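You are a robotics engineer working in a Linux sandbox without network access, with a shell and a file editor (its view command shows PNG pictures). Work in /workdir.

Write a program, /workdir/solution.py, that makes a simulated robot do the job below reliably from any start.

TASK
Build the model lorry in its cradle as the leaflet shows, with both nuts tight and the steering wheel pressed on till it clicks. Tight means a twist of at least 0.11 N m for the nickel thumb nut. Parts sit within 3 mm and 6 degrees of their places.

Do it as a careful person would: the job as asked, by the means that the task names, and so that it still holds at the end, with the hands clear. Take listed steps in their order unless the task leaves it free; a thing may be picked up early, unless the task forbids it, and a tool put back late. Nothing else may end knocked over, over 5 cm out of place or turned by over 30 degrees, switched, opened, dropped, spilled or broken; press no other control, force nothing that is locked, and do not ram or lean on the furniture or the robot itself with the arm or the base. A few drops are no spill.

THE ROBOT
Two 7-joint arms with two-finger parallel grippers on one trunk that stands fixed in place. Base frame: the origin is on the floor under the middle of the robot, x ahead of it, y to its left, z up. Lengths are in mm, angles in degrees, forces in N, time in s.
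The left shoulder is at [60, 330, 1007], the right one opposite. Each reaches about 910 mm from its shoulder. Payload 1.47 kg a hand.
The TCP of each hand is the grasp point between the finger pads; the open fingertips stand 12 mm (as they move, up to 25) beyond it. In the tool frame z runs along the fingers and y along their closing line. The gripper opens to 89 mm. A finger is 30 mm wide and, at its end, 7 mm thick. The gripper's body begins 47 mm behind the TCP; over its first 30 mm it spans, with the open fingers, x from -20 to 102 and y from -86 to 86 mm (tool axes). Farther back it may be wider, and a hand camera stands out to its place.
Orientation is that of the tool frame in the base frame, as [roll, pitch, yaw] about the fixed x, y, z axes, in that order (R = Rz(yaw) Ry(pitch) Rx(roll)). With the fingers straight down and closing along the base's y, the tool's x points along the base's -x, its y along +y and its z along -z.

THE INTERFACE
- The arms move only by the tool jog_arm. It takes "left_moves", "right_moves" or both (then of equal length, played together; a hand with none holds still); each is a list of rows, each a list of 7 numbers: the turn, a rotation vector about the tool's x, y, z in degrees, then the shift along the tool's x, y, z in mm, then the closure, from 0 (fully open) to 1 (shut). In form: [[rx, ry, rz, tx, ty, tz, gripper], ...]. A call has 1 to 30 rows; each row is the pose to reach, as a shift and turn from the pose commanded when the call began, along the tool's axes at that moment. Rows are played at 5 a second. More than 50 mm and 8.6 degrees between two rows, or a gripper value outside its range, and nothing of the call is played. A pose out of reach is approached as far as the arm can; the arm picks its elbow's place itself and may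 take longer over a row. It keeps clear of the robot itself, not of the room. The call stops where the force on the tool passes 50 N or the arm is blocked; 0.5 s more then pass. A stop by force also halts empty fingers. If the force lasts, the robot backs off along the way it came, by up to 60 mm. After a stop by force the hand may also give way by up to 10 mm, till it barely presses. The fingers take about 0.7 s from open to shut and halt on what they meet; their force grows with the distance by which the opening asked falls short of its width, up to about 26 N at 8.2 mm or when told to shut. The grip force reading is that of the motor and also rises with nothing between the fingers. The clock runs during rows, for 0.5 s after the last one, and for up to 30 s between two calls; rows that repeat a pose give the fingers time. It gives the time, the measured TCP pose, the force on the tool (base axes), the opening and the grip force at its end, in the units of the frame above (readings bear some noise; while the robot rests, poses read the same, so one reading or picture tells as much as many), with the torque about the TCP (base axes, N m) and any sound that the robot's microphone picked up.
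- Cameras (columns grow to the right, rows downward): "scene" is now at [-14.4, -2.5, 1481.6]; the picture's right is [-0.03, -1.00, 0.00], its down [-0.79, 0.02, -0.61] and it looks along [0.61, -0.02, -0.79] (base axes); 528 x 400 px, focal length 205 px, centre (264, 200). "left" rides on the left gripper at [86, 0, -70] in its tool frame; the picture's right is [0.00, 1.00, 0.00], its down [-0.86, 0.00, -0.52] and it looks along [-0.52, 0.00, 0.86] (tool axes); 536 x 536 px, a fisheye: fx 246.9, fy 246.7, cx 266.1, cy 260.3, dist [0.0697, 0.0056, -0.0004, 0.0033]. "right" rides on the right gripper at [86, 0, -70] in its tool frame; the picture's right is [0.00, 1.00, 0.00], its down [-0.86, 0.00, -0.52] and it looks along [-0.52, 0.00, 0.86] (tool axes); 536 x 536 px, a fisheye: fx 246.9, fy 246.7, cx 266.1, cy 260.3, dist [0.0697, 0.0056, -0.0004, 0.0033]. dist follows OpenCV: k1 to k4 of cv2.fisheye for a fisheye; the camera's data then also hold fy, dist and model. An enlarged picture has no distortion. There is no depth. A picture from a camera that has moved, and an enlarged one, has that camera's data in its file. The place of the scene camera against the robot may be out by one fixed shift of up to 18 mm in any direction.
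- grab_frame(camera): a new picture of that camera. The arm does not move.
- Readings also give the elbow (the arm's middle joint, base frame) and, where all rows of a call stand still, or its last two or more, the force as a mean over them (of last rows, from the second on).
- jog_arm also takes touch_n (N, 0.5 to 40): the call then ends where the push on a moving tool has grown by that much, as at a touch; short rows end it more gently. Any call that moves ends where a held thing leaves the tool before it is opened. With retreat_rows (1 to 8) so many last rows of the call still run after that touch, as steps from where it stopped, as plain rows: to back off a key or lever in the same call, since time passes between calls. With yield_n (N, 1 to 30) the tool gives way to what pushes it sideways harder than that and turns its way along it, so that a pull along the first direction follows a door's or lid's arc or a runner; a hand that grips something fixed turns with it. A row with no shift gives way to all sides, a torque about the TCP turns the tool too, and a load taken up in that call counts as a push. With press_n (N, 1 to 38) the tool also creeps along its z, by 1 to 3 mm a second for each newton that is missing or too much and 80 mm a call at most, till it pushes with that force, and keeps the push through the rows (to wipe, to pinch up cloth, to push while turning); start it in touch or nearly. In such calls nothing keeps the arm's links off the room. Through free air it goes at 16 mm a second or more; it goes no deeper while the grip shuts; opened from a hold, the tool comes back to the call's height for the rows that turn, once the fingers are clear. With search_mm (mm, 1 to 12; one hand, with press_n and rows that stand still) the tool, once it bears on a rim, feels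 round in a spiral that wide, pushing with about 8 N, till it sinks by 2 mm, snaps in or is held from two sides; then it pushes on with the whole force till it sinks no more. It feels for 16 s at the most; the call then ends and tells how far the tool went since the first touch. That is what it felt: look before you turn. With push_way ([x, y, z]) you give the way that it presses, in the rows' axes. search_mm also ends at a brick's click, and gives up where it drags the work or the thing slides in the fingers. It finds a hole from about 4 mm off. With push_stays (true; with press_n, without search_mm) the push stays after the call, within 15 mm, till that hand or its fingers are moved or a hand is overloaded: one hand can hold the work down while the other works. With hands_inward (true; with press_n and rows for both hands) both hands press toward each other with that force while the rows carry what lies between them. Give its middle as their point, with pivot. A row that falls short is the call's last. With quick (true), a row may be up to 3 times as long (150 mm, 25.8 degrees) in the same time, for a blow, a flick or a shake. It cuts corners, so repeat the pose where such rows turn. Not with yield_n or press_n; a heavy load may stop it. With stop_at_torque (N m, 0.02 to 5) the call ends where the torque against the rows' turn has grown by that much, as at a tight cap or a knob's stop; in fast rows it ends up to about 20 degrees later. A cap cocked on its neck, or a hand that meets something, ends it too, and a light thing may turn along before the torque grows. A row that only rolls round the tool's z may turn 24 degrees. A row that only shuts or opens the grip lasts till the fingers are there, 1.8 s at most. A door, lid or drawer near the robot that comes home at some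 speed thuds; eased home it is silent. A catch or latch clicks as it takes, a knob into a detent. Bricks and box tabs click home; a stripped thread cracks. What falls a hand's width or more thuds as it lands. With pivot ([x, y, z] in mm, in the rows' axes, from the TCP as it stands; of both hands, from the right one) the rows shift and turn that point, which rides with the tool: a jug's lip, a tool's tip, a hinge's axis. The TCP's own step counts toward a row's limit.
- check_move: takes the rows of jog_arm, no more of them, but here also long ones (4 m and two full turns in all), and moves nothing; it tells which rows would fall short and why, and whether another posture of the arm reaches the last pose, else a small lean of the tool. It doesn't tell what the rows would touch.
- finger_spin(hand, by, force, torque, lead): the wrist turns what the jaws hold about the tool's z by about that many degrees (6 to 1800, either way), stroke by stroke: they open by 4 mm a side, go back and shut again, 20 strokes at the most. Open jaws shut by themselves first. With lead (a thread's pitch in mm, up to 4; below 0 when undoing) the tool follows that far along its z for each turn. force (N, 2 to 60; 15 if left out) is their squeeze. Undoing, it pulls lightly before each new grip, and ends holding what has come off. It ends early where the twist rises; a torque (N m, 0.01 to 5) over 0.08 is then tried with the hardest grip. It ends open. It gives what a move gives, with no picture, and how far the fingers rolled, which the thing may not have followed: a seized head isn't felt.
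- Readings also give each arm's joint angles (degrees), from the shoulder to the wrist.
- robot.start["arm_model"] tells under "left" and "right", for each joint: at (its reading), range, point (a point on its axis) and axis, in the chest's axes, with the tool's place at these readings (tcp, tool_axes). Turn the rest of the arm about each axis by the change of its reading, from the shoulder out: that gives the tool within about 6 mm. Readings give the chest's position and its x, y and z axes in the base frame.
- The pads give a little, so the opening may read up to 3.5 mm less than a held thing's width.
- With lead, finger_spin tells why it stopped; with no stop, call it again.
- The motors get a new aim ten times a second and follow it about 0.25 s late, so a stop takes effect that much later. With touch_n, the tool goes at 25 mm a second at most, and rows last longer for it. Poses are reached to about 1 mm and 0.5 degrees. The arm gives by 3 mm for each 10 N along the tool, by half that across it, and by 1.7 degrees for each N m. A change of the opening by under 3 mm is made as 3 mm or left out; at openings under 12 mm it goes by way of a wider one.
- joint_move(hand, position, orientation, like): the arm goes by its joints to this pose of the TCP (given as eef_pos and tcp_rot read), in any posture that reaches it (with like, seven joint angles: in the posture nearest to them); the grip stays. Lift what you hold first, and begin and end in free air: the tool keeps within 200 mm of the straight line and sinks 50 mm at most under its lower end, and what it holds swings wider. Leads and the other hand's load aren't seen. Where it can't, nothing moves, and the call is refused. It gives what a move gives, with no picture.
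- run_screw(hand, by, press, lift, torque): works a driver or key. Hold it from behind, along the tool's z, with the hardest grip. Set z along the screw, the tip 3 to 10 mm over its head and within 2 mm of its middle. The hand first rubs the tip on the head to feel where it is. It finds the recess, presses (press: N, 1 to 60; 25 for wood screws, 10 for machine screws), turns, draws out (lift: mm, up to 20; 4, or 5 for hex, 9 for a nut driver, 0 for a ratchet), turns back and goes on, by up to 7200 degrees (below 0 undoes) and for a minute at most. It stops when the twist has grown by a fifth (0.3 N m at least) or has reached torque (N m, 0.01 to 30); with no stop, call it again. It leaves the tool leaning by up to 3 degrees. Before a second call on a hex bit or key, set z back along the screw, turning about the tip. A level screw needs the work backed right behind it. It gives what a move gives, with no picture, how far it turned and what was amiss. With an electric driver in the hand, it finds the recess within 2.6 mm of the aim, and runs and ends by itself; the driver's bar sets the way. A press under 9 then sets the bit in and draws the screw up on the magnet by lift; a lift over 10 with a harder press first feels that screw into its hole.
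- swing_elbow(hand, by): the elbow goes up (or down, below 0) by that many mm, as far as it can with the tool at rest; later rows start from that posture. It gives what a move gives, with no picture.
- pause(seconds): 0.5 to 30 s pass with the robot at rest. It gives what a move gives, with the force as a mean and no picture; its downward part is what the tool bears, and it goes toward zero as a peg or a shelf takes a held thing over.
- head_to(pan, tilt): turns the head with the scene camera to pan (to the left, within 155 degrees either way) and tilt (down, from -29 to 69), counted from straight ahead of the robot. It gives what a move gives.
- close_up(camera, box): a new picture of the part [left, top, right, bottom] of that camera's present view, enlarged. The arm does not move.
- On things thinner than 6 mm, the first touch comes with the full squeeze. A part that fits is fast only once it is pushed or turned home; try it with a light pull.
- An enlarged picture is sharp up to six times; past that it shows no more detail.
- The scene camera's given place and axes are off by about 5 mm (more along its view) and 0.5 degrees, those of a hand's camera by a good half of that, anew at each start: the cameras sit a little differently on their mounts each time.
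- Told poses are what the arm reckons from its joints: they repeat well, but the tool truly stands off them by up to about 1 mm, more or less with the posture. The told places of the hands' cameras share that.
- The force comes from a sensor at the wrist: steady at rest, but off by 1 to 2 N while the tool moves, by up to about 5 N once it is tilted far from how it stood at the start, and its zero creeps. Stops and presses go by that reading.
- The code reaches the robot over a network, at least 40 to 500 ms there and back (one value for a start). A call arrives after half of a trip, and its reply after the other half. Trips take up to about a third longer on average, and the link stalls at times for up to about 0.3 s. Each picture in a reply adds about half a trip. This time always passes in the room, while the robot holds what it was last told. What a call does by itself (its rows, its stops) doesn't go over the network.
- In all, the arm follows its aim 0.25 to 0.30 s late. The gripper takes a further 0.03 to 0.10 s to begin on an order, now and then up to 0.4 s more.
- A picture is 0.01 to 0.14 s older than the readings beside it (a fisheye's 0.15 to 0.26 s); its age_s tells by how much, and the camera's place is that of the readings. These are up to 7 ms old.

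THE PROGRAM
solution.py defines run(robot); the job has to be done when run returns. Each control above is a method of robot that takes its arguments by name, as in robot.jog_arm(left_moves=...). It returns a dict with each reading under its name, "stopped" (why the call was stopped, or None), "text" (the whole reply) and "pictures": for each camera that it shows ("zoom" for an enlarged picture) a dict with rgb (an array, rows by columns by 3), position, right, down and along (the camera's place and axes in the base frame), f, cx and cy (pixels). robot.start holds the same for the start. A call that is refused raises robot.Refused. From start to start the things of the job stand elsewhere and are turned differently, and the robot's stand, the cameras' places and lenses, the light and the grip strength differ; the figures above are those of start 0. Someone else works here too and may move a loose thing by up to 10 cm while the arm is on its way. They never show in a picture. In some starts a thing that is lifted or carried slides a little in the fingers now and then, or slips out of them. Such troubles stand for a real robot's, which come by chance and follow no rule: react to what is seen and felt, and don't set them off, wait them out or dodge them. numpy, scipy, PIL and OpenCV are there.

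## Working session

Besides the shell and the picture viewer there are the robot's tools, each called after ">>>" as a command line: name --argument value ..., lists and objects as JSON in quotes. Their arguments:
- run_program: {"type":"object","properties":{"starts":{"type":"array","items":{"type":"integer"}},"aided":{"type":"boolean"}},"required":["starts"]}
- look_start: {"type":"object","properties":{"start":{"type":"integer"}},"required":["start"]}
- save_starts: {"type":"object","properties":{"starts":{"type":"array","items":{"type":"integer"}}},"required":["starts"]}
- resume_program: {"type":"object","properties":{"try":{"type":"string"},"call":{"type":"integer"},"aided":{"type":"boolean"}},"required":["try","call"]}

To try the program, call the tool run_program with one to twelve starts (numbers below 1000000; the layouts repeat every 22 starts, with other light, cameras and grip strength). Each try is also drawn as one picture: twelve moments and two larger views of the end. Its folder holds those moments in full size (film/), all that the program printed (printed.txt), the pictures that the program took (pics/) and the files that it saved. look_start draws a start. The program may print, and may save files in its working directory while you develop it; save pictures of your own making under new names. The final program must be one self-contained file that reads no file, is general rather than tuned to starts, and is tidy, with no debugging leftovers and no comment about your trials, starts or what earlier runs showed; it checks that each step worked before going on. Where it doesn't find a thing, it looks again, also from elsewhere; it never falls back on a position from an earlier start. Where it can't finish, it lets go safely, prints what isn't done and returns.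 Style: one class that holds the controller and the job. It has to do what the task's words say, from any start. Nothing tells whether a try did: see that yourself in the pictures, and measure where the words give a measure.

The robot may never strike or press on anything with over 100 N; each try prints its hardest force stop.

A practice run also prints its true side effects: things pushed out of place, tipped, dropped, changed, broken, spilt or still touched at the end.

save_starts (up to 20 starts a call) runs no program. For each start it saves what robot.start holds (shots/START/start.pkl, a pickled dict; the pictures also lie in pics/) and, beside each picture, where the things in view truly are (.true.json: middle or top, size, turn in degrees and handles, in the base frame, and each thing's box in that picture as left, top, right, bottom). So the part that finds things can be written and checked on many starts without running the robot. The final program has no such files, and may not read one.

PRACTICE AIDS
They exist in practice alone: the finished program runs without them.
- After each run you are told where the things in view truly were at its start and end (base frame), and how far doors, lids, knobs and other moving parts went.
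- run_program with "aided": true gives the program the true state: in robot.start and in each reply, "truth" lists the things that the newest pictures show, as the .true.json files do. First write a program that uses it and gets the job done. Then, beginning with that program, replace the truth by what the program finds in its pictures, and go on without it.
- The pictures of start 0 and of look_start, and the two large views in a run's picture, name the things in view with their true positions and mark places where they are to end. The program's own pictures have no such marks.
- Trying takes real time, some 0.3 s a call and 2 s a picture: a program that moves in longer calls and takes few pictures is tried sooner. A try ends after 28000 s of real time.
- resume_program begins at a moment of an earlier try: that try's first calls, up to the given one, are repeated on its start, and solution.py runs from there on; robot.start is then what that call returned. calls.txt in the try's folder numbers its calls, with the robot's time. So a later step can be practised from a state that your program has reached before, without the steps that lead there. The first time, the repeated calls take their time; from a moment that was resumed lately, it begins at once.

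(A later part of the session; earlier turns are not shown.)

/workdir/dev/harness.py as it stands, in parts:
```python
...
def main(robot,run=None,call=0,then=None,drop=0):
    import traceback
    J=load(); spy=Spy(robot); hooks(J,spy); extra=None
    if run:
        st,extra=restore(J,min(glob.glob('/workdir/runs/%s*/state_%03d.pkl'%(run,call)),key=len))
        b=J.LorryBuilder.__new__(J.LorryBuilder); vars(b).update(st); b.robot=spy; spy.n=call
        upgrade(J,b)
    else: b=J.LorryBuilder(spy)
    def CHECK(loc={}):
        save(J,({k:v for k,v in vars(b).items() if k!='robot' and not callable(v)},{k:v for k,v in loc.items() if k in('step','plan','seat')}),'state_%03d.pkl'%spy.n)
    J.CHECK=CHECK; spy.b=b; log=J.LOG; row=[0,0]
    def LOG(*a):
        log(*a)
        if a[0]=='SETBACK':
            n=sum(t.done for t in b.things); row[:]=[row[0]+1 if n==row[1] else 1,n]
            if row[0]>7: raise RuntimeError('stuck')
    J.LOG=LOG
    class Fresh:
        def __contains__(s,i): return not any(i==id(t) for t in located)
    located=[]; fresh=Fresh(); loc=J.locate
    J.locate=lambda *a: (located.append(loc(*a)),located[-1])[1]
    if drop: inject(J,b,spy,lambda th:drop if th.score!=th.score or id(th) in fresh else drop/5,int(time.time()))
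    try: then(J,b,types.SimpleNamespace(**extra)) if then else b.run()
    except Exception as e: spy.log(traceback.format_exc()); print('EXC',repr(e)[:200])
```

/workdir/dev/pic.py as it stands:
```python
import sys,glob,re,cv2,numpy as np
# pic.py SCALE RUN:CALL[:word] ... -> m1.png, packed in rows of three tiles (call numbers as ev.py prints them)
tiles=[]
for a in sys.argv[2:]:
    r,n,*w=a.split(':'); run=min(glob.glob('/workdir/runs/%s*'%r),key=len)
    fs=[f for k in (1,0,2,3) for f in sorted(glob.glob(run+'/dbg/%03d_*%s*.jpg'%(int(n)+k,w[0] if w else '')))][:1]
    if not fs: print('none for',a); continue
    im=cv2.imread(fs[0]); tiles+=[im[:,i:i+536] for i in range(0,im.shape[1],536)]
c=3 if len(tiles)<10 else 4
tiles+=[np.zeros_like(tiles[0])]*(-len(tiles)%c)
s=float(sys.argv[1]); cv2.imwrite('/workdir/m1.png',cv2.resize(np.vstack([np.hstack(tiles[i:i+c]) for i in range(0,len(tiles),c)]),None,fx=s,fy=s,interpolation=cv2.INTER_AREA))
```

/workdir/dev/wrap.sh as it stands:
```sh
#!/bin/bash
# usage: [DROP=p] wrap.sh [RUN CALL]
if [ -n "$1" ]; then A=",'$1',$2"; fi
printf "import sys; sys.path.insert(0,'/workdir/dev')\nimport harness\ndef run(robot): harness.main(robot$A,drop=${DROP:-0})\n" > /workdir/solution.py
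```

```bash
cd /workdir && cp solution.py dev/fallback_056.py; ls runs/056_start20; head -3 runs/056_start20/calls.txt | cut -c1-200
```

```text
film
film.png
pics
printed.txt
solution.py
1 4.4 s jog_arm
2 5.8 s jog_arm
3 12.7 s jog_arm
```

View /workdir/runs/056_start20/film.png

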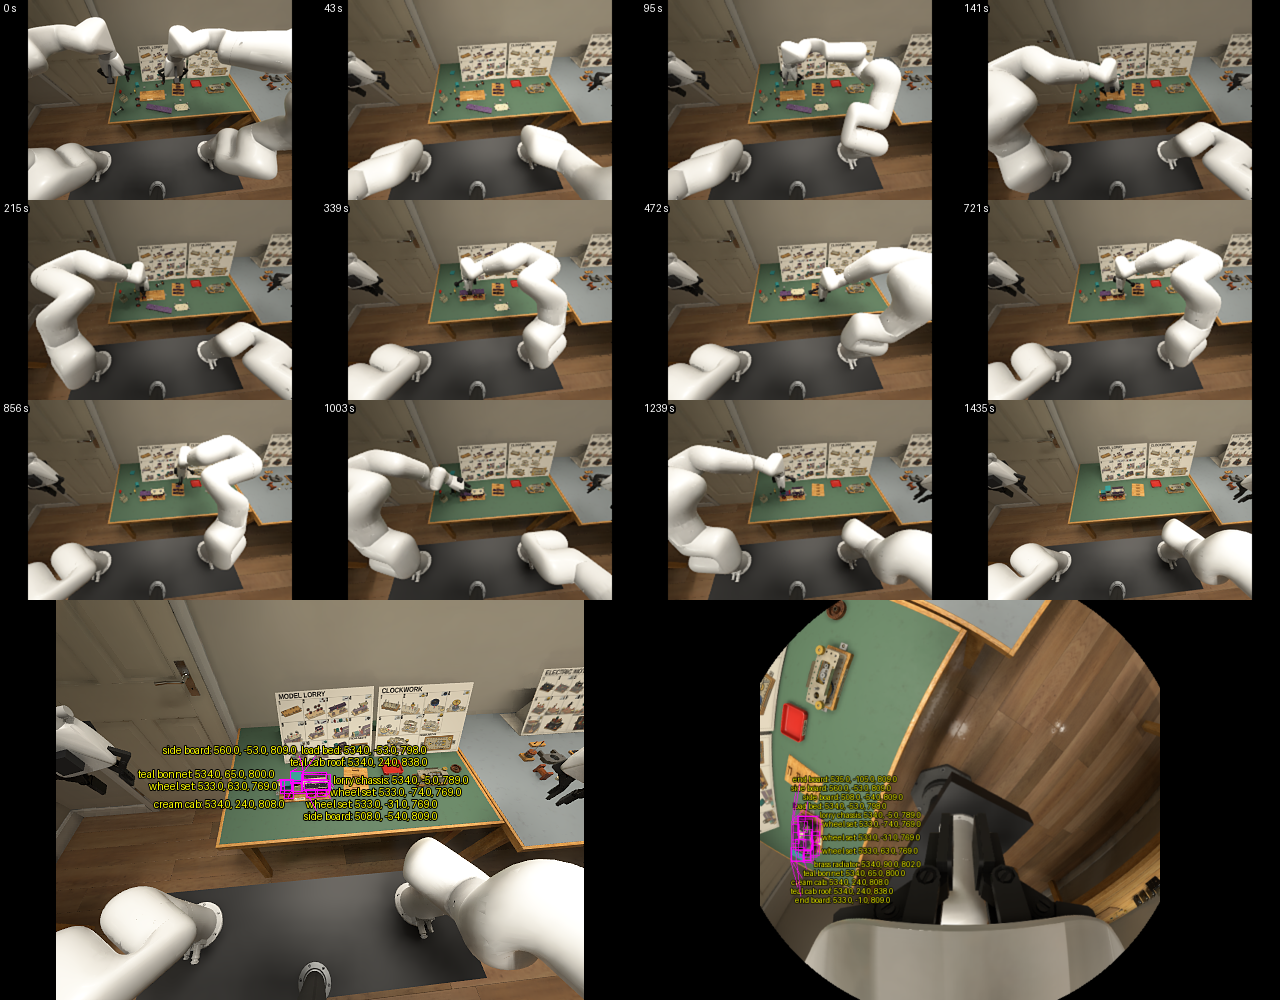

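```bash
cd /workdir && DROP=0.25 dev/wrap.sh && cat solution.py && df -h /workdir | tail -1 && du -sh runs
```

```text
import sys; sys.path.insert(0,'/workdir/dev')
import harness
def run(robot): harness.main(robot,drop=0.25)
/dev/vda        252G   14G   69G  17% /
12G	runs
```

>>> run_program --starts '[113,115,119,121,126,130]' --aided true

```text
start 113: the program ran to its end; ended at 1461 s after 669 calls; force stops 0; side effects: none; picture: runs/057_start113/film.png
truly, at the start (base frame, mm): wheel set middle [365.0, -68.0, 759.0], turned -88.0 degrees; wheel set middle [418.0, -138.0, 759.0], turned -113.0 degrees; wheel set middle [373.0, -219.0, 759.0], turned -80.0 degrees; lorry chassis middle [388.0, -400.0, 767.0], turned -80.0 degrees; brass radiator middle [635.0, -195.0, 757.0], turned -57.0 degrees; teal bonnet middle [546.0, -153.0, 755.0], turned -109.0 degrees; red seat middle [641.0, -97.0, 753.0], turned -169.0 degrees; cream cab middle [700.0, -121.0, 769.0], turned 29.0 degrees; teal cab roof middle [564.0, -51.0, 747.0], turned -64.0 degrees; load bed middle [395.0, -647.0, 753.0], turned -60.0 degrees; side board middle [488.0, -645.0, 758.0], turned -85.0 degrees; side board middle [524.0, -642.0, 758.0], turned -85.0 degrees; end board middle [560.0, -639.0, 758.0], turned -85.0 degrees; end board middle [596.0, -636.0, 758.0], turned -85.0 degrees; steering wheel middle [502.0, -77.0, 744.0], turned 3.0 degrees; nickel thumb nut middle [457.0, -316.0, 745.0], turned -17.0 degrees
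truly, at the end (base frame, mm): wheel set middle [533.0, -380.0, 769.0], turned -91.0 degrees; wheel set middle [533.0, -286.0, 769.0], turned -90.0 degrees; wheel set middle [532.0, -424.0, 769.0], turned -91.0 degrees; lorry chassis middle [533.0, -355.0, 789.0], turned -91.0 degrees; brass radiator middle [534.0, -259.0, 802.0], turned -91.0 degrees; teal bonnet middle [534.0, -285.0, 800.0], turned 89.0 degrees; red seat middle [533.0, -336.0, 798.0], turned -91.0 degrees; cream cab middle [533.0, -325.0, 808.0], turned -91.0 degrees; teal cab roof middle [533.0, -325.0, 838.0], turned -91.0 degrees; load bed middle [532.0, -403.0, 798.0], turned 90.0 degrees; side board middle [506.0, -402.0, 809.0], turned -90.0 degrees; side board middle [559.0, -403.0, 809.0], turned -90.0 degrees; end board middle [532.0, -455.0, 809.0], turned 0.0 degrees; end board middle [533.0, -350.0, 809.0], turned 180.0 degrees; steering wheel middle [533.0, -317.0, 812.0], turned 4.0 degrees; nickel thumb nut middle [532.0, -429.0, 800.0], turned 0.0 degrees
Setback: the fingers missed the nut.
Setback: the end board slipped out of the fingers.
Setback: the radiator slipped out of the fingers.
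The lorry is built.

start 115: the program ran to its end; ended at 1978 s after 970 calls; force stops 0; side effects: none; picture: runs/057_start115/film.png
truly, at the start (base frame, mm): wheel set middle [411.0, -91.0, 759.0], turned -84.0 degrees; wheel set middle [281.0, -92.0, 759.0], turned -97.0 degrees; wheel set middle [315.0, -186.0, 759.0], turned -67.0 degrees; lorry chassis middle [298.0, -337.0, 767.0], turned -90.0 degrees; brass radiator middle [237.0, -159.0, 757.0], turned 176.0 degrees; teal bonnet middle [558.0, -267.0, 755.0], turned -37.0 degrees; red seat middle [231.0, -348.0, 753.0], turned 135.0 degrees; cream cab middle [578.0, -78.0, 769.0], turned -141.0 degrees; teal cab roof middle [523.0, -192.0, 747.0], turned -92.0 degrees; load bed middle [324.0, -582.0, 753.0], turned -118.0 degrees; side board middle [427.0, -591.0, 758.0], turned -72.0 degrees; side board middle [461.0, -580.0, 758.0], turned -72.0 degrees; end board middle [495.0, -568.0, 758.0], turned -72.0 degrees; end board middle [529.0, -557.0, 758.0], turned -72.0 degrees; steering wheel middle [365.0, -33.0, 744.0], turned -117.0 degrees; nickel thumb nut middle [384.0, -717.0, 745.0], turned 180.0 degrees
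truly, at the end (base frame, mm): wheel set middle [433.0, -381.0, 769.0], turned -90.0 degrees; wheel set middle [433.0, -287.0, 769.0], turned -90.0 degrees; wheel set middle [433.0, -424.0, 769.0], turned -90.0 degrees; lorry chassis middle [434.0, -355.0, 789.0], turned -90.0 degrees; brass radiator middle [433.0, -260.0, 802.0], turned -90.0 degrees; teal bonnet middle [434.0, -284.0, 800.0], turned 89.0 degrees; red seat middle [434.0, -336.0, 798.0], turned -90.0 degrees; cream cab middle [433.0, -323.0, 808.0], turned -91.0 degrees; teal cab roof middle [433.0, -323.0, 838.0], turned 89.0 degrees; load bed middle [434.0, -403.0, 798.0], turned 90.0 degrees; side board middle [408.0, -403.0, 809.0], turned -90.0 degrees; side board middle [460.0, -403.0, 809.0], turned -90.0 degrees; end board middle [434.0, -455.0, 809.0], turned 0.0 degrees; end board middle [434.0, -351.0, 809.0], turned 0.0 degrees; steering wheel middle [434.0, -317.0, 812.0], turned -118.0 degrees; nickel thumb nut middle [434.0, -429.0, 800.0], turned 53.0 degrees
Setback: the chassis slipped out of the fingers.
Setback: the nut is not where it was.
Setback: the end board slipped out of the fingers.
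Setback: the side board is not home.
Setback: the cab slipped out of the fingers.
Setback: the roof slipped out of the fingers.
The lorry is built.

start 119: the program ran to its end; ended at 3245 s after 1280 calls; force stops 0; side effects: none; picture: runs/057_start119/film.png
truly, at the start (base frame, mm): wheel set middle [329.0, -51.0, 759.0], turned -93.0 degrees; wheel set middle [264.0, -189.0, 759.0], turned 4.0 degrees; wheel set middle [529.0, -299.0, 759.0], turned -94.0 degrees; lorry chassis middle [307.0, -411.0, 767.0], turned 45.0 degrees; brass radiator middle [306.0, -251.0, 757.0], turned 96.0 degrees; teal bonnet middle [373.0, -152.0, 755.0], turned -87.0 degrees; red seat middle [508.0, -174.0, 753.0], turned 113.0 degrees; cream cab middle [584.0, -104.0, 769.0], turned 130.0 degrees; teal cab roof middle [517.0, -378.0, 747.0], turned 174.0 degrees; load bed middle [287.0, -608.0, 753.0], turned 53.0 degrees; side board middle [415.0, -573.0, 758.0], turned -90.0 degrees; side board middle [451.0, -573.0, 758.0], turned -90.0 degrees; end board middle [487.0, -573.0, 758.0], turned -90.0 degrees; end board middle [523.0, -573.0, 758.0], turned -90.0 degrees; steering wheel middle [548.0, -482.0, 744.0], turned -124.0 degrees; nickel thumb nut middle [573.0, -676.0, 745.0], turned 71.0 degrees
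truly, at the end (base frame, mm): wheel set middle [433.0, -380.0, 769.0], turned -90.0 degrees; wheel set middle [432.0, -423.0, 769.0], turned -90.0 degrees; wheel set middle [432.0, -286.0, 769.0], turned -90.0 degrees; lorry chassis middle [432.0, -354.0, 789.0], turned -90.0 degrees; brass radiator middle [306.0, -251.0, 757.0], turned 96.0 degrees; teal bonnet middle [373.0, -152.0, 755.0], turned -87.0 degrees; red seat middle [508.0, -174.0, 753.0], turned 113.0 degrees; cream cab middle [584.0, -104.0, 769.0], turned 130.0 degrees; teal cab roof middle [517.0, -378.0, 747.0], turned 174.0 degrees; load bed middle [433.0, -402.0, 798.0], turned -90.0 degrees; side board middle [415.0, -573.0, 758.0], turned -90.0 degrees; side board middle [451.0, -573.0, 758.0], turned -90.0 degrees; end board middle [487.0, -573.0, 758.0], turned -90.0 degrees; end board middle [523.0, -573.0, 758.0], turned -90.0 degrees; steering wheel middle [548.0, -482.0, 744.0], turned -124.0 degrees; nickel thumb nut middle [632.0, -676.0, 745.0], turned 64.0 degrees
Setback: the fingers missed the nut.
Setback: a nut was not found.
Setback: the nut is not where it was.
Setback: the nut is not where it was.
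Setback: the nut is not where it was.
Setback: the nut is not where it was.
Setback: a nut was not found.
Setback: a nut was not found.
EXC RuntimeError('stuck')

start 121: the program ran to its end; ended at 1896 s after 928 calls; force stops 0; side effects: none; picture: runs/057_start121/film.png
truly, at the start (base frame, mm): wheel set middle [464.0, -105.0, 759.0], turned 47.0 degrees; wheel set middle [416.0, -258.0, 759.0], turned -102.0 degrees; wheel set middle [334.0, -481.0, 759.0], turned -167.0 degrees; lorry chassis middle [402.0, -405.0, 767.0], turned -90.0 degrees; brass radiator middle [656.0, -123.0, 757.0], turned -107.0 degrees; teal bonnet middle [662.0, -185.0, 755.0], turned 149.0 degrees; red seat middle [451.0, -497.0, 753.0], turned -173.0 degrees; cream cab middle [562.0, -186.0, 769.0], turned 45.0 degrees; teal cab roof middle [363.0, -165.0, 747.0], turned -107.0 degrees; load bed middle [407.0, -598.0, 753.0], turned 15.0 degrees; side board middle [537.0, -692.0, 758.0], turned -79.0 degrees; side board middle [573.0, -686.0, 758.0], turned -79.0 degrees; end board middle [608.0, -679.0, 758.0], turned -79.0 degrees; end board middle [643.0, -672.0, 758.0], turned -79.0 degrees; steering wheel middle [619.0, -470.0, 744.0], turned 16.0 degrees; nickel thumb nut middle [615.0, -517.0, 745.0], turned 136.0 degrees
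truly, at the end (base frame, mm): wheel set middle [533.0, -336.0, 769.0], turned 90.0 degrees; wheel set middle [533.0, -430.0, 769.0], turned -90.0 degrees; wheel set middle [533.0, -473.0, 769.0], turned -90.0 degrees; lorry chassis middle [534.0, -404.0, 789.0], turned -90.0 degrees; brass radiator middle [534.0, -309.0, 802.0], turned 90.0 degrees; teal bonnet middle [534.0, -334.0, 800.0], turned -90.0 degrees; red seat middle [534.0, -385.0, 798.0], turned -89.0 degrees; cream cab middle [534.0, -374.0, 808.0], turned 90.0 degrees; teal cab roof middle [534.0, -374.0, 838.0], turned -90.0 degrees; load bed middle [534.0, -452.0, 798.0], turned 90.0 degrees; side board middle [561.0, -453.0, 809.0], turned -90.0 degrees; side board middle [508.0, -452.0, 809.0], turned -90.0 degrees; end board middle [534.0, -400.0, 809.0], turned -180.0 degrees; end board middle [534.0, -504.0, 809.0], turned 180.0 degrees; steering wheel middle [534.0, -366.0, 812.0], turned -103.0 degrees; nickel thumb nut middle [534.0, -478.0, 800.0], turned -103.0 degrees
Setback: the chassis slipped out of the fingers.
Setback: the end board slipped out of the fingers.
Setback: the end board slipped out of the fingers.
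Setback: the end board slipped out of the fingers.
Setback: the end board slipped out of the fingers.
Setback: the fingers met something beside the end board.
Setback: the end board slipped out of the fingers.
Setback: the fingers missed the end board.
Setback: the side board slipped out of the fingers.
The lorry is built.

start 126: the program ran to its end; ended at 1604 s after 740 calls; force stops 0; side effects: none; picture: runs/057_start126/film.png
truly, at the start (base frame, mm): wheel set middle [342.0, 120.0, 759.0], turned -104.0 degrees; wheel set middle [341.0, 265.0, 759.0], turned 133.0 degrees; wheel set middle [567.0, 290.0, 759.0], turned 1.0 degrees; lorry chassis middle [563.0, -43.0, 767.0], turned -47.0 degrees; brass radiator middle [415.0, 18.0, 757.0], turned -122.0 degrees; teal bonnet middle [666.0, 184.0, 755.0], turned 168.0 degrees; red seat middle [442.0, 131.0, 753.0], turned 121.0 degrees; cream cab middle [541.0, 434.0, 769.0], turned -118.0 degrees; teal cab roof middle [413.0, 230.0, 747.0], turned -88.0 degrees; load bed middle [709.0, -196.0, 753.0], turned -38.0 degrees; side board middle [795.0, -101.0, 758.0], turned -17.0 degrees; side board middle [806.0, -66.0, 758.0], turned -17.0 degrees; steering wheel middle [503.0, 230.0, 744.0], turned 77.0 degrees; nickel thumb nut middle [590.0, -196.0, 745.0], turned -156.0 degrees; nickel thumb nut middle [503.0, -62.0, 745.0], turned -166.0 degrees; board holder middle [811.0, -49.0, 746.0], turned -17.0 degrees
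truly, at the end (base frame, mm): wheel set middle [544.0, 136.0, 769.0], turned 135.0 degrees; wheel set middle [611.0, 70.0, 769.0], turned 135.0 degrees; wheel set middle [641.0, 40.0, 769.0], turned -45.0 degrees; lorry chassis middle [592.0, 87.0, 789.0], turned -45.0 degrees; brass radiator middle [525.0, 154.0, 802.0], turned -45.0 degrees; teal bonnet middle [543.0, 137.0, 800.0], turned 135.0 degrees; red seat middle [579.0, 100.0, 798.0], turned -45.0 degrees; cream cab middle [570.0, 109.0, 808.0], turned 135.0 degrees; teal cab roof middle [571.0, 109.0, 838.0], turned -45.0 degrees; load bed middle [626.0, 53.0, 798.0], turned -44.0 degrees; side board middle [608.0, 35.0, 809.0], turned -44.0 degrees; side board middle [645.0, 72.0, 809.0], turned -44.0 degrees; end board middle [589.0, 90.0, 809.0], turned 46.0 degrees; end board middle [664.0, 17.0, 809.0], turned 45.0 degrees; steering wheel middle [565.0, 114.0, 812.0], turned 60.0 degrees; nickel thumb nut middle [608.0, 72.0, 800.0], turned 23.0 degrees
Setback: the end board slipped out of the fingers.
Setback: the radiator slipped out of the fingers.
The lorry is built.

start 130: the program ran to its end; ended at 1334 s after 679 calls; force stops 0; side effects: none; picture: runs/057_start130/film.png
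truly, at the start (base frame, mm): wheel set middle [399.0, 263.0, 759.0], turned -141.0 degrees; wheel set middle [467.0, 116.0, 759.0], turned -81.0 degrees; wheel set middle [644.0, -81.0, 759.0], turned 28.0 degrees; lorry chassis middle [392.0, -51.0, 767.0], turned -108.0 degrees; brass radiator middle [589.0, 143.0, 757.0], turned -85.0 degrees; teal bonnet middle [659.0, 128.0, 755.0], turned -167.0 degrees; red seat middle [595.0, 273.0, 753.0], turned 82.0 degrees; cream cab middle [504.0, 228.0, 769.0], turned -135.0 degrees; teal cab roof middle [833.0, 180.0, 747.0], turned -101.0 degrees; load bed middle [392.0, -232.0, 753.0], turned -90.0 degrees; side board middle [527.0, -230.0, 758.0], turned -99.0 degrees; side board middle [563.0, -236.0, 758.0], turned -99.0 degrees; end board middle [598.0, -241.0, 758.0], turned -99.0 degrees; end board middle [634.0, -247.0, 758.0], turned -99.0 degrees; steering wheel middle [566.0, 180.0, 744.0], turned -142.0 degrees; nickel thumb nut middle [629.0, 63.0, 745.0], turned -87.0 degrees
truly, at the end (base frame, mm): wheel set middle [532.0, 63.0, 769.0], turned -90.0 degrees; wheel set middle [533.0, -74.0, 769.0], turned -90.0 degrees; wheel set middle [533.0, -31.0, 769.0], turned 90.0 degrees; lorry chassis middle [533.0, -5.0, 789.0], turned -90.0 degrees; brass radiator middle [532.0, 89.0, 802.0], turned 92.0 degrees; teal bonnet middle [533.0, 64.0, 800.0], turned -89.0 degrees; red seat middle [533.0, 13.0, 798.0], turned -90.0 degrees; cream cab middle [533.0, 25.0, 808.0], turned 91.0 degrees; teal cab roof middle [532.0, 25.0, 838.0], turned -88.0 degrees; load bed middle [533.0, -53.0, 798.0], turned -89.0 degrees; side board middle [508.0, -54.0, 809.0], turned -89.0 degrees; side board middle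 [560.0, -52.0, 809.0], turned -89.0 degrees; end board middle [535.0, -105.0, 809.0], turned 1.0 degrees; end board middle [532.0, -1.0, 809.0], turned 1.0 degrees; steering wheel middle [533.0, 33.0, 812.0], turned -155.0 degrees; nickel thumb nut middle [533.0, -79.0, 800.0], turned -74.0 degrees
Setback: the end board slipped out of the fingers.
Setback: the bonnet slipped out of the fingers.
The lorry is built.
```

```bash
cd /workdir && for s in 113 115 121 126 130; do echo == $s; grep -n "INJECT\|SETBACK" runs/057_start$s/log.txt | cut -c1-120; done; python3 dev/ev.py 057_start119 | awk '/load bed/{p=1} p' | grep -v "sits\|apparent" | cut -c1-170 | head -90
```

```text
== 113
366:SETBACK the fingers missed the nut
560:INJECT end board height 49.0 w 0.0
562:SETBACK the end board slipped out of the fingers
819:INJECT radiator height 91.0 w 26.3
821:SETBACK the radiator slipped out of the fingers
== 115
212:INJECT chassis height 60.0 w 33.6
214:SETBACK the chassis slipped out of the fingers
327:SETBACK the nut is not where it was
541:INJECT end board height 48.0 w 0.0
543:SETBACK the end board slipped out of the fingers
921:SETBACK the side board is not home
1340:INJECT cab height 95.0 w 38.5
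1342:SETBACK the cab slipped out of the fingers
1458:INJECT roof height 114.0 w 42.0
1460:SETBACK the roof slipped out of the fingers
== 121
215:INJECT chassis height 35.0 w 33.6
217:SETBACK the chassis slipped out of the fingers
473:INJECT end board height 87.0 w 0.0
475:SETBACK the end board slipped out of the fingers
531:SETBACK the end board slipped out of the fingers
560:INJECT end board height 83.0 w 0.0
562:SETBACK the end board slipped out of the fingers
590:SETBACK the end board slipped out of the fingers
658:SETBACK the fingers met something beside the end board
701:SETBACK the end board slipped out of the fingers
792:SETBACK the fingers missed the end board
909:SETBACK the side board slipped out of the fingers
== 126
563:INJECT end board height 49.0 w 0.0
565:SETBACK the end board slipped out of the fingers
891:INJECT radiator height 81.0 w 26.4
893:SETBACK the radiator slipped out of the fingers
== 130
519:INJECT end board height 49.0 w 0.0
521:SETBACK the end board slipped out of the fingers
809:INJECT bonnet height 65.0 w 21.7
811:SETBACK the bonnet slipped out of the fingers
62 found load bed [288.25 -609.39 739.86] 52.8 0.89
62 found nut [428.64 -715.22 739.86] 0.1 0.88
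62 found bonnet [373.93 -152.24 739.86] 93.1 0.88
62 found chassis [307.47 -411.84 739.86] -134.4 0.84
62 found seat [508.74 -174.33 739.86] -66.6 0.83
62 found nut [574.42 -677.62 739.86] -0.0 0.83
62 found roof [518.53 -378.95 739.86] 174.3 0.81
62 found steering wheel [548.74 -484.87 739.86] 0.0 0.71
62 found radiator [306.06 -251.8 739.86] 95.6 0.67
62 found wheel set [329.88 -51.39 739.86] 87.6 0.63
62 found wheel set [264.38 -189.08 739.86] 4.5 0.63
62 found board holder [470.17 -574.04 739.86] 90.5 0.62
62 holder ways [[0.45, 0.4, 0.32, 0.25], [0.56, 0.52, 0.59, 0.49]]
62 found wheel set [530.09 -299.78 739.86] 86.4 0.61
62 found cab [583.82 -104 739.86] 130.9 0.6
62 plan wheel set (right, c2.6 w4, tip, [0, 0, 12.22], [-3.61, -0, 0], [0.11, -0, 0], goal 0 room 18.5) (+2)
67 refit wheel set [0.61 0.61 0.61] [-1 -0.05 -0.47] 0.02
67 plan wheel set (right, c2.0 w4, tip, [0, 0, 12.22], [-3.59, 0, 0], [0.11, -0, 0], goal 0 room 19.3) 
73 grasp [0.13 -0.01 -0.38]
83 down -0.2
85 placed wheel set [0.64 0.64 0.63 0.39]
85 plan wheel set (right, c2.9 w4, tip, [0, 0, 12.22], [94.54, -0, 0], [0.17, -0, 0], goal 0 room 20.0) (+1)
88 refit wheel set [0.7 0.7 0.7] [-0.41 -0.43 -0.38] -0.05
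88 plan wheel set (right, c2.0 w4, tip, [0, 0, 12.22], [-2.5, 0, 0], [0.17, -0, 0], goal 0 room 20.0) 
94 grasp [0.2 -0.32 0.45]
102 down 0.1
104 placed wheel set [0.64 0.64 0.47 0.38]
104 plan wheel set (right, c2.9 w4, tip, [0, 0, 12.22], [94.54, -0, 0], [0.12, -0, 0], goal 0 room 20.0) 
107 refit wheel set [0.71 0.71 0.71] [-0.39 -0.67 -0.5] -0.22
107 plan wheel set (right, c2.6 w4, tip, [0, 0, 12.22], [94.32, 0, 0], [0.12, -0, 0], goal 0 room 20.0) 
113 grasp [-0.16 -0.27 0.22]
122 down 0.0
124 placed wheel set [0.62 0.62 0.62 0.48]
124 plan chassis (right, c4.0 w44, tip, [16, -0, 16], [45.59, 0, 0], [-89.92, -0, 0], goal 0 room 20.0) 
127 refit chassis [0.64 0.65 0.52 0.45 0.46] [-1.1 -0.34 -0.29] -0.16
127 plan chassis (right, c3.9 w44, tip, [16, -0, 16], [45.43, 0, 0], [-89.92, -0, 0], goal 0 room 20.0) 
133 grasp [0.25 -0.71 0.2]
141 down -0.6
143 placed chassis [0.72 0.72 0.72 0.72]
143 plan load bed (right, c5.6 w58, tip, [0, 0, 5], [-127.21, 0, -0], [89.99, -0, 0], goal 0 room 20.0) 
146 refit load bed [0.74 0.74 0.74] [-0.63 1.17 -0.47] -0.0
146 plan load bed (right, c5.5 w58, tip, [0, 0, 5], [-127.21, 0, -0], [89.99, -0, 0], goal 0 room 20.0) 
152 grasp [0.33 0.23 0.24]
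161 down 0.1
163 placed load bed [0.66 0.66 0.66 0.65]
163 plan nut (right, c8.4 w19, tip, [8.03, -0, 4.46], [104.97, -10, 0], [-90.2, -10, 0], goal 0 room 8.3) (+1)
166 refit nut [0.58 0.58 0.58] [-1.15 0.23 0.05] 0.0
166 plan nut (right, c4.5 w19, tip, [0, 0, 7], [30.07, -0, -0], [-120.2, -0, 0], goal 1 room 11.6) 
172 grasp [-0.09 -0.83 0.12]
182 down 0.5
184 placed nut [0.43 0.43 0.42 0.21]
226 placed nut [0.47 0.47 0.5 0.21]
226 plan nut (right, c8.4 w19, tip, [8.03, -0, 4.46], [104.97, -10, 0], [-89.78, -10, 0], goal 0 room 8.3) 
230 refit nut [0.55 0.55 0.55] [-0.63 0.59 0.06] 0.0
230 plan nut (right, c8.3 w19, tip, [8.03, -0, 4.46], [104.97, -10, 0], [-89.78, -10, 0], goal 0 room 9.1) 
238 SETBACK the fingers missed the nut
241 search nut [[631.83, -677.31, 749.73], [713.4, -814.01, 748.54], [699.51, -797.46, 748.77]]
250 locate nut 0.28 [618.96 -710.49 748.76] 90.0
259 locate nut 0.13 [614.49 -749.08 753.57] 90.0
268 locate nut 0.14 [720.27 -859.87 748.76] 90.0
277 locate nut 0.28 [614.51 -713.88 752.1] 90.0
286 locate nut 0.17 [618.08 -719.97 748.49] 84.54
289 search nut [[632.54, -677.05, 749.48], [780.12, -539.61, 748.39], [759.07, -545.18, 748.59]]
298 locate nut 0.08 [721.29 -548.4 768.84] 90.0
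301 search nut [[386.31, -351.77, 757.6]]
310 locate nut 0.22 [433.03 -376.52 804.04] 0.0
319 locate nut 0.24 [408.25 -340.01 867.56] 89.42
322 search nut [[434.1, -407.78, 803.19], [451.09, -431.43, 803.03], [422.17, -436.68, 802.72]]
331 locate nut 0.15 [413.26 -367.21 868.38] 90.0
340 locate nut 0.11 [432.71 -387.07 874.95] 90.0
349 locate nut 0.12 [409.4 -390.98 860.46] 88.52
352 search nut [[448.62, -425.21, 803.46], [431.35, -403.72, 803.65], [414.49, -427.44, 803.71]]
355 search nut []
358 search nut [[389.01, -325.96, 758.11], [306.99, -246.29, 786.87]]
367 locate nut 0.15 [390.17 -340.76 847.69] 69.15
376 locate nut 0.19 [326.47 -213.59 869.09] 36.67
385 locate nut 0.11 [262.47 -265.81 857.87] 47.97
385 SETBACK a nut was not found
389 search nut [[448.79, -425.38, 803.44], [431.75, -403.07, 803.52], [415.27, -426.84, 803.28]]
398 locate nut 0.12 [412.52 -401.29 860.11] 90.0
407 locate nut 0.29 [390.71 -345.07 774.35] 90.0
416 locate nut 0.12 [391.79 -356.68 860.77] 74.78
425 locate nut 0.15 [457.18 -391.95 851.75] 75.97
428 search nut [[423.62, -411.46, 803.75], [436.57, -442.64, 803.79], [413.71, -435.19, 803.69]]
431 search nut [[795.19, -254.34, 748.3], [791.13, -282.67, 748.48], [786.99, -311.66, 748.63]]
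440 locate nut 0.08 [795.53 -286.98 750.34] 64.52
449 locate nut 0.1 [797.81 -254.47 753.3] 51.53
458 locate nut 0.09 [718.3 -326.58 756.17] 50.54
461 search nut [[389.87, -329.25, 758.21], [307.01, -248.13, 787.69]]
470 locate nut 0.25 [396.16 -394.01 794.85] 80.93
```

```bash
cd /workdir && sed -i 's/spy,lambda th:drop if th.score!=th.score or id(th) in fresh else drop\/5,int(time.time()))/spy,lambda th:drop if th.score!=th.score or id(th) in fresh else drop\/5,int.from_bytes(os.urandom(4),"little"))/' dev/harness.py && grep -c urandom dev/harness.py; ls runs/057_start119/dbg | awk -F_ '$1>=230 && $1<=300' | tr '\n' ' '; python3 dev/pic.py 0.8 057_start119:241:search 057_start119:250:locate
```

```text
1
231_refit_nut.jpg 231_refit_nut.pkl 242_search_nut.jpg 242_search_nut.pkl 251_case.pkl 251_locate_nut.jpg 260_case.pkl 260_locate_nut.jpg 269_case.pkl 269_locate_nut.jpg 278_case.pkl 278_locate_nut.jpg 287_case.pkl 287_locate_nut.jpg 290_search_nut.jpg 290_search_nut.pkl 299_case.pkl 299_locate_nut.jpg 
```

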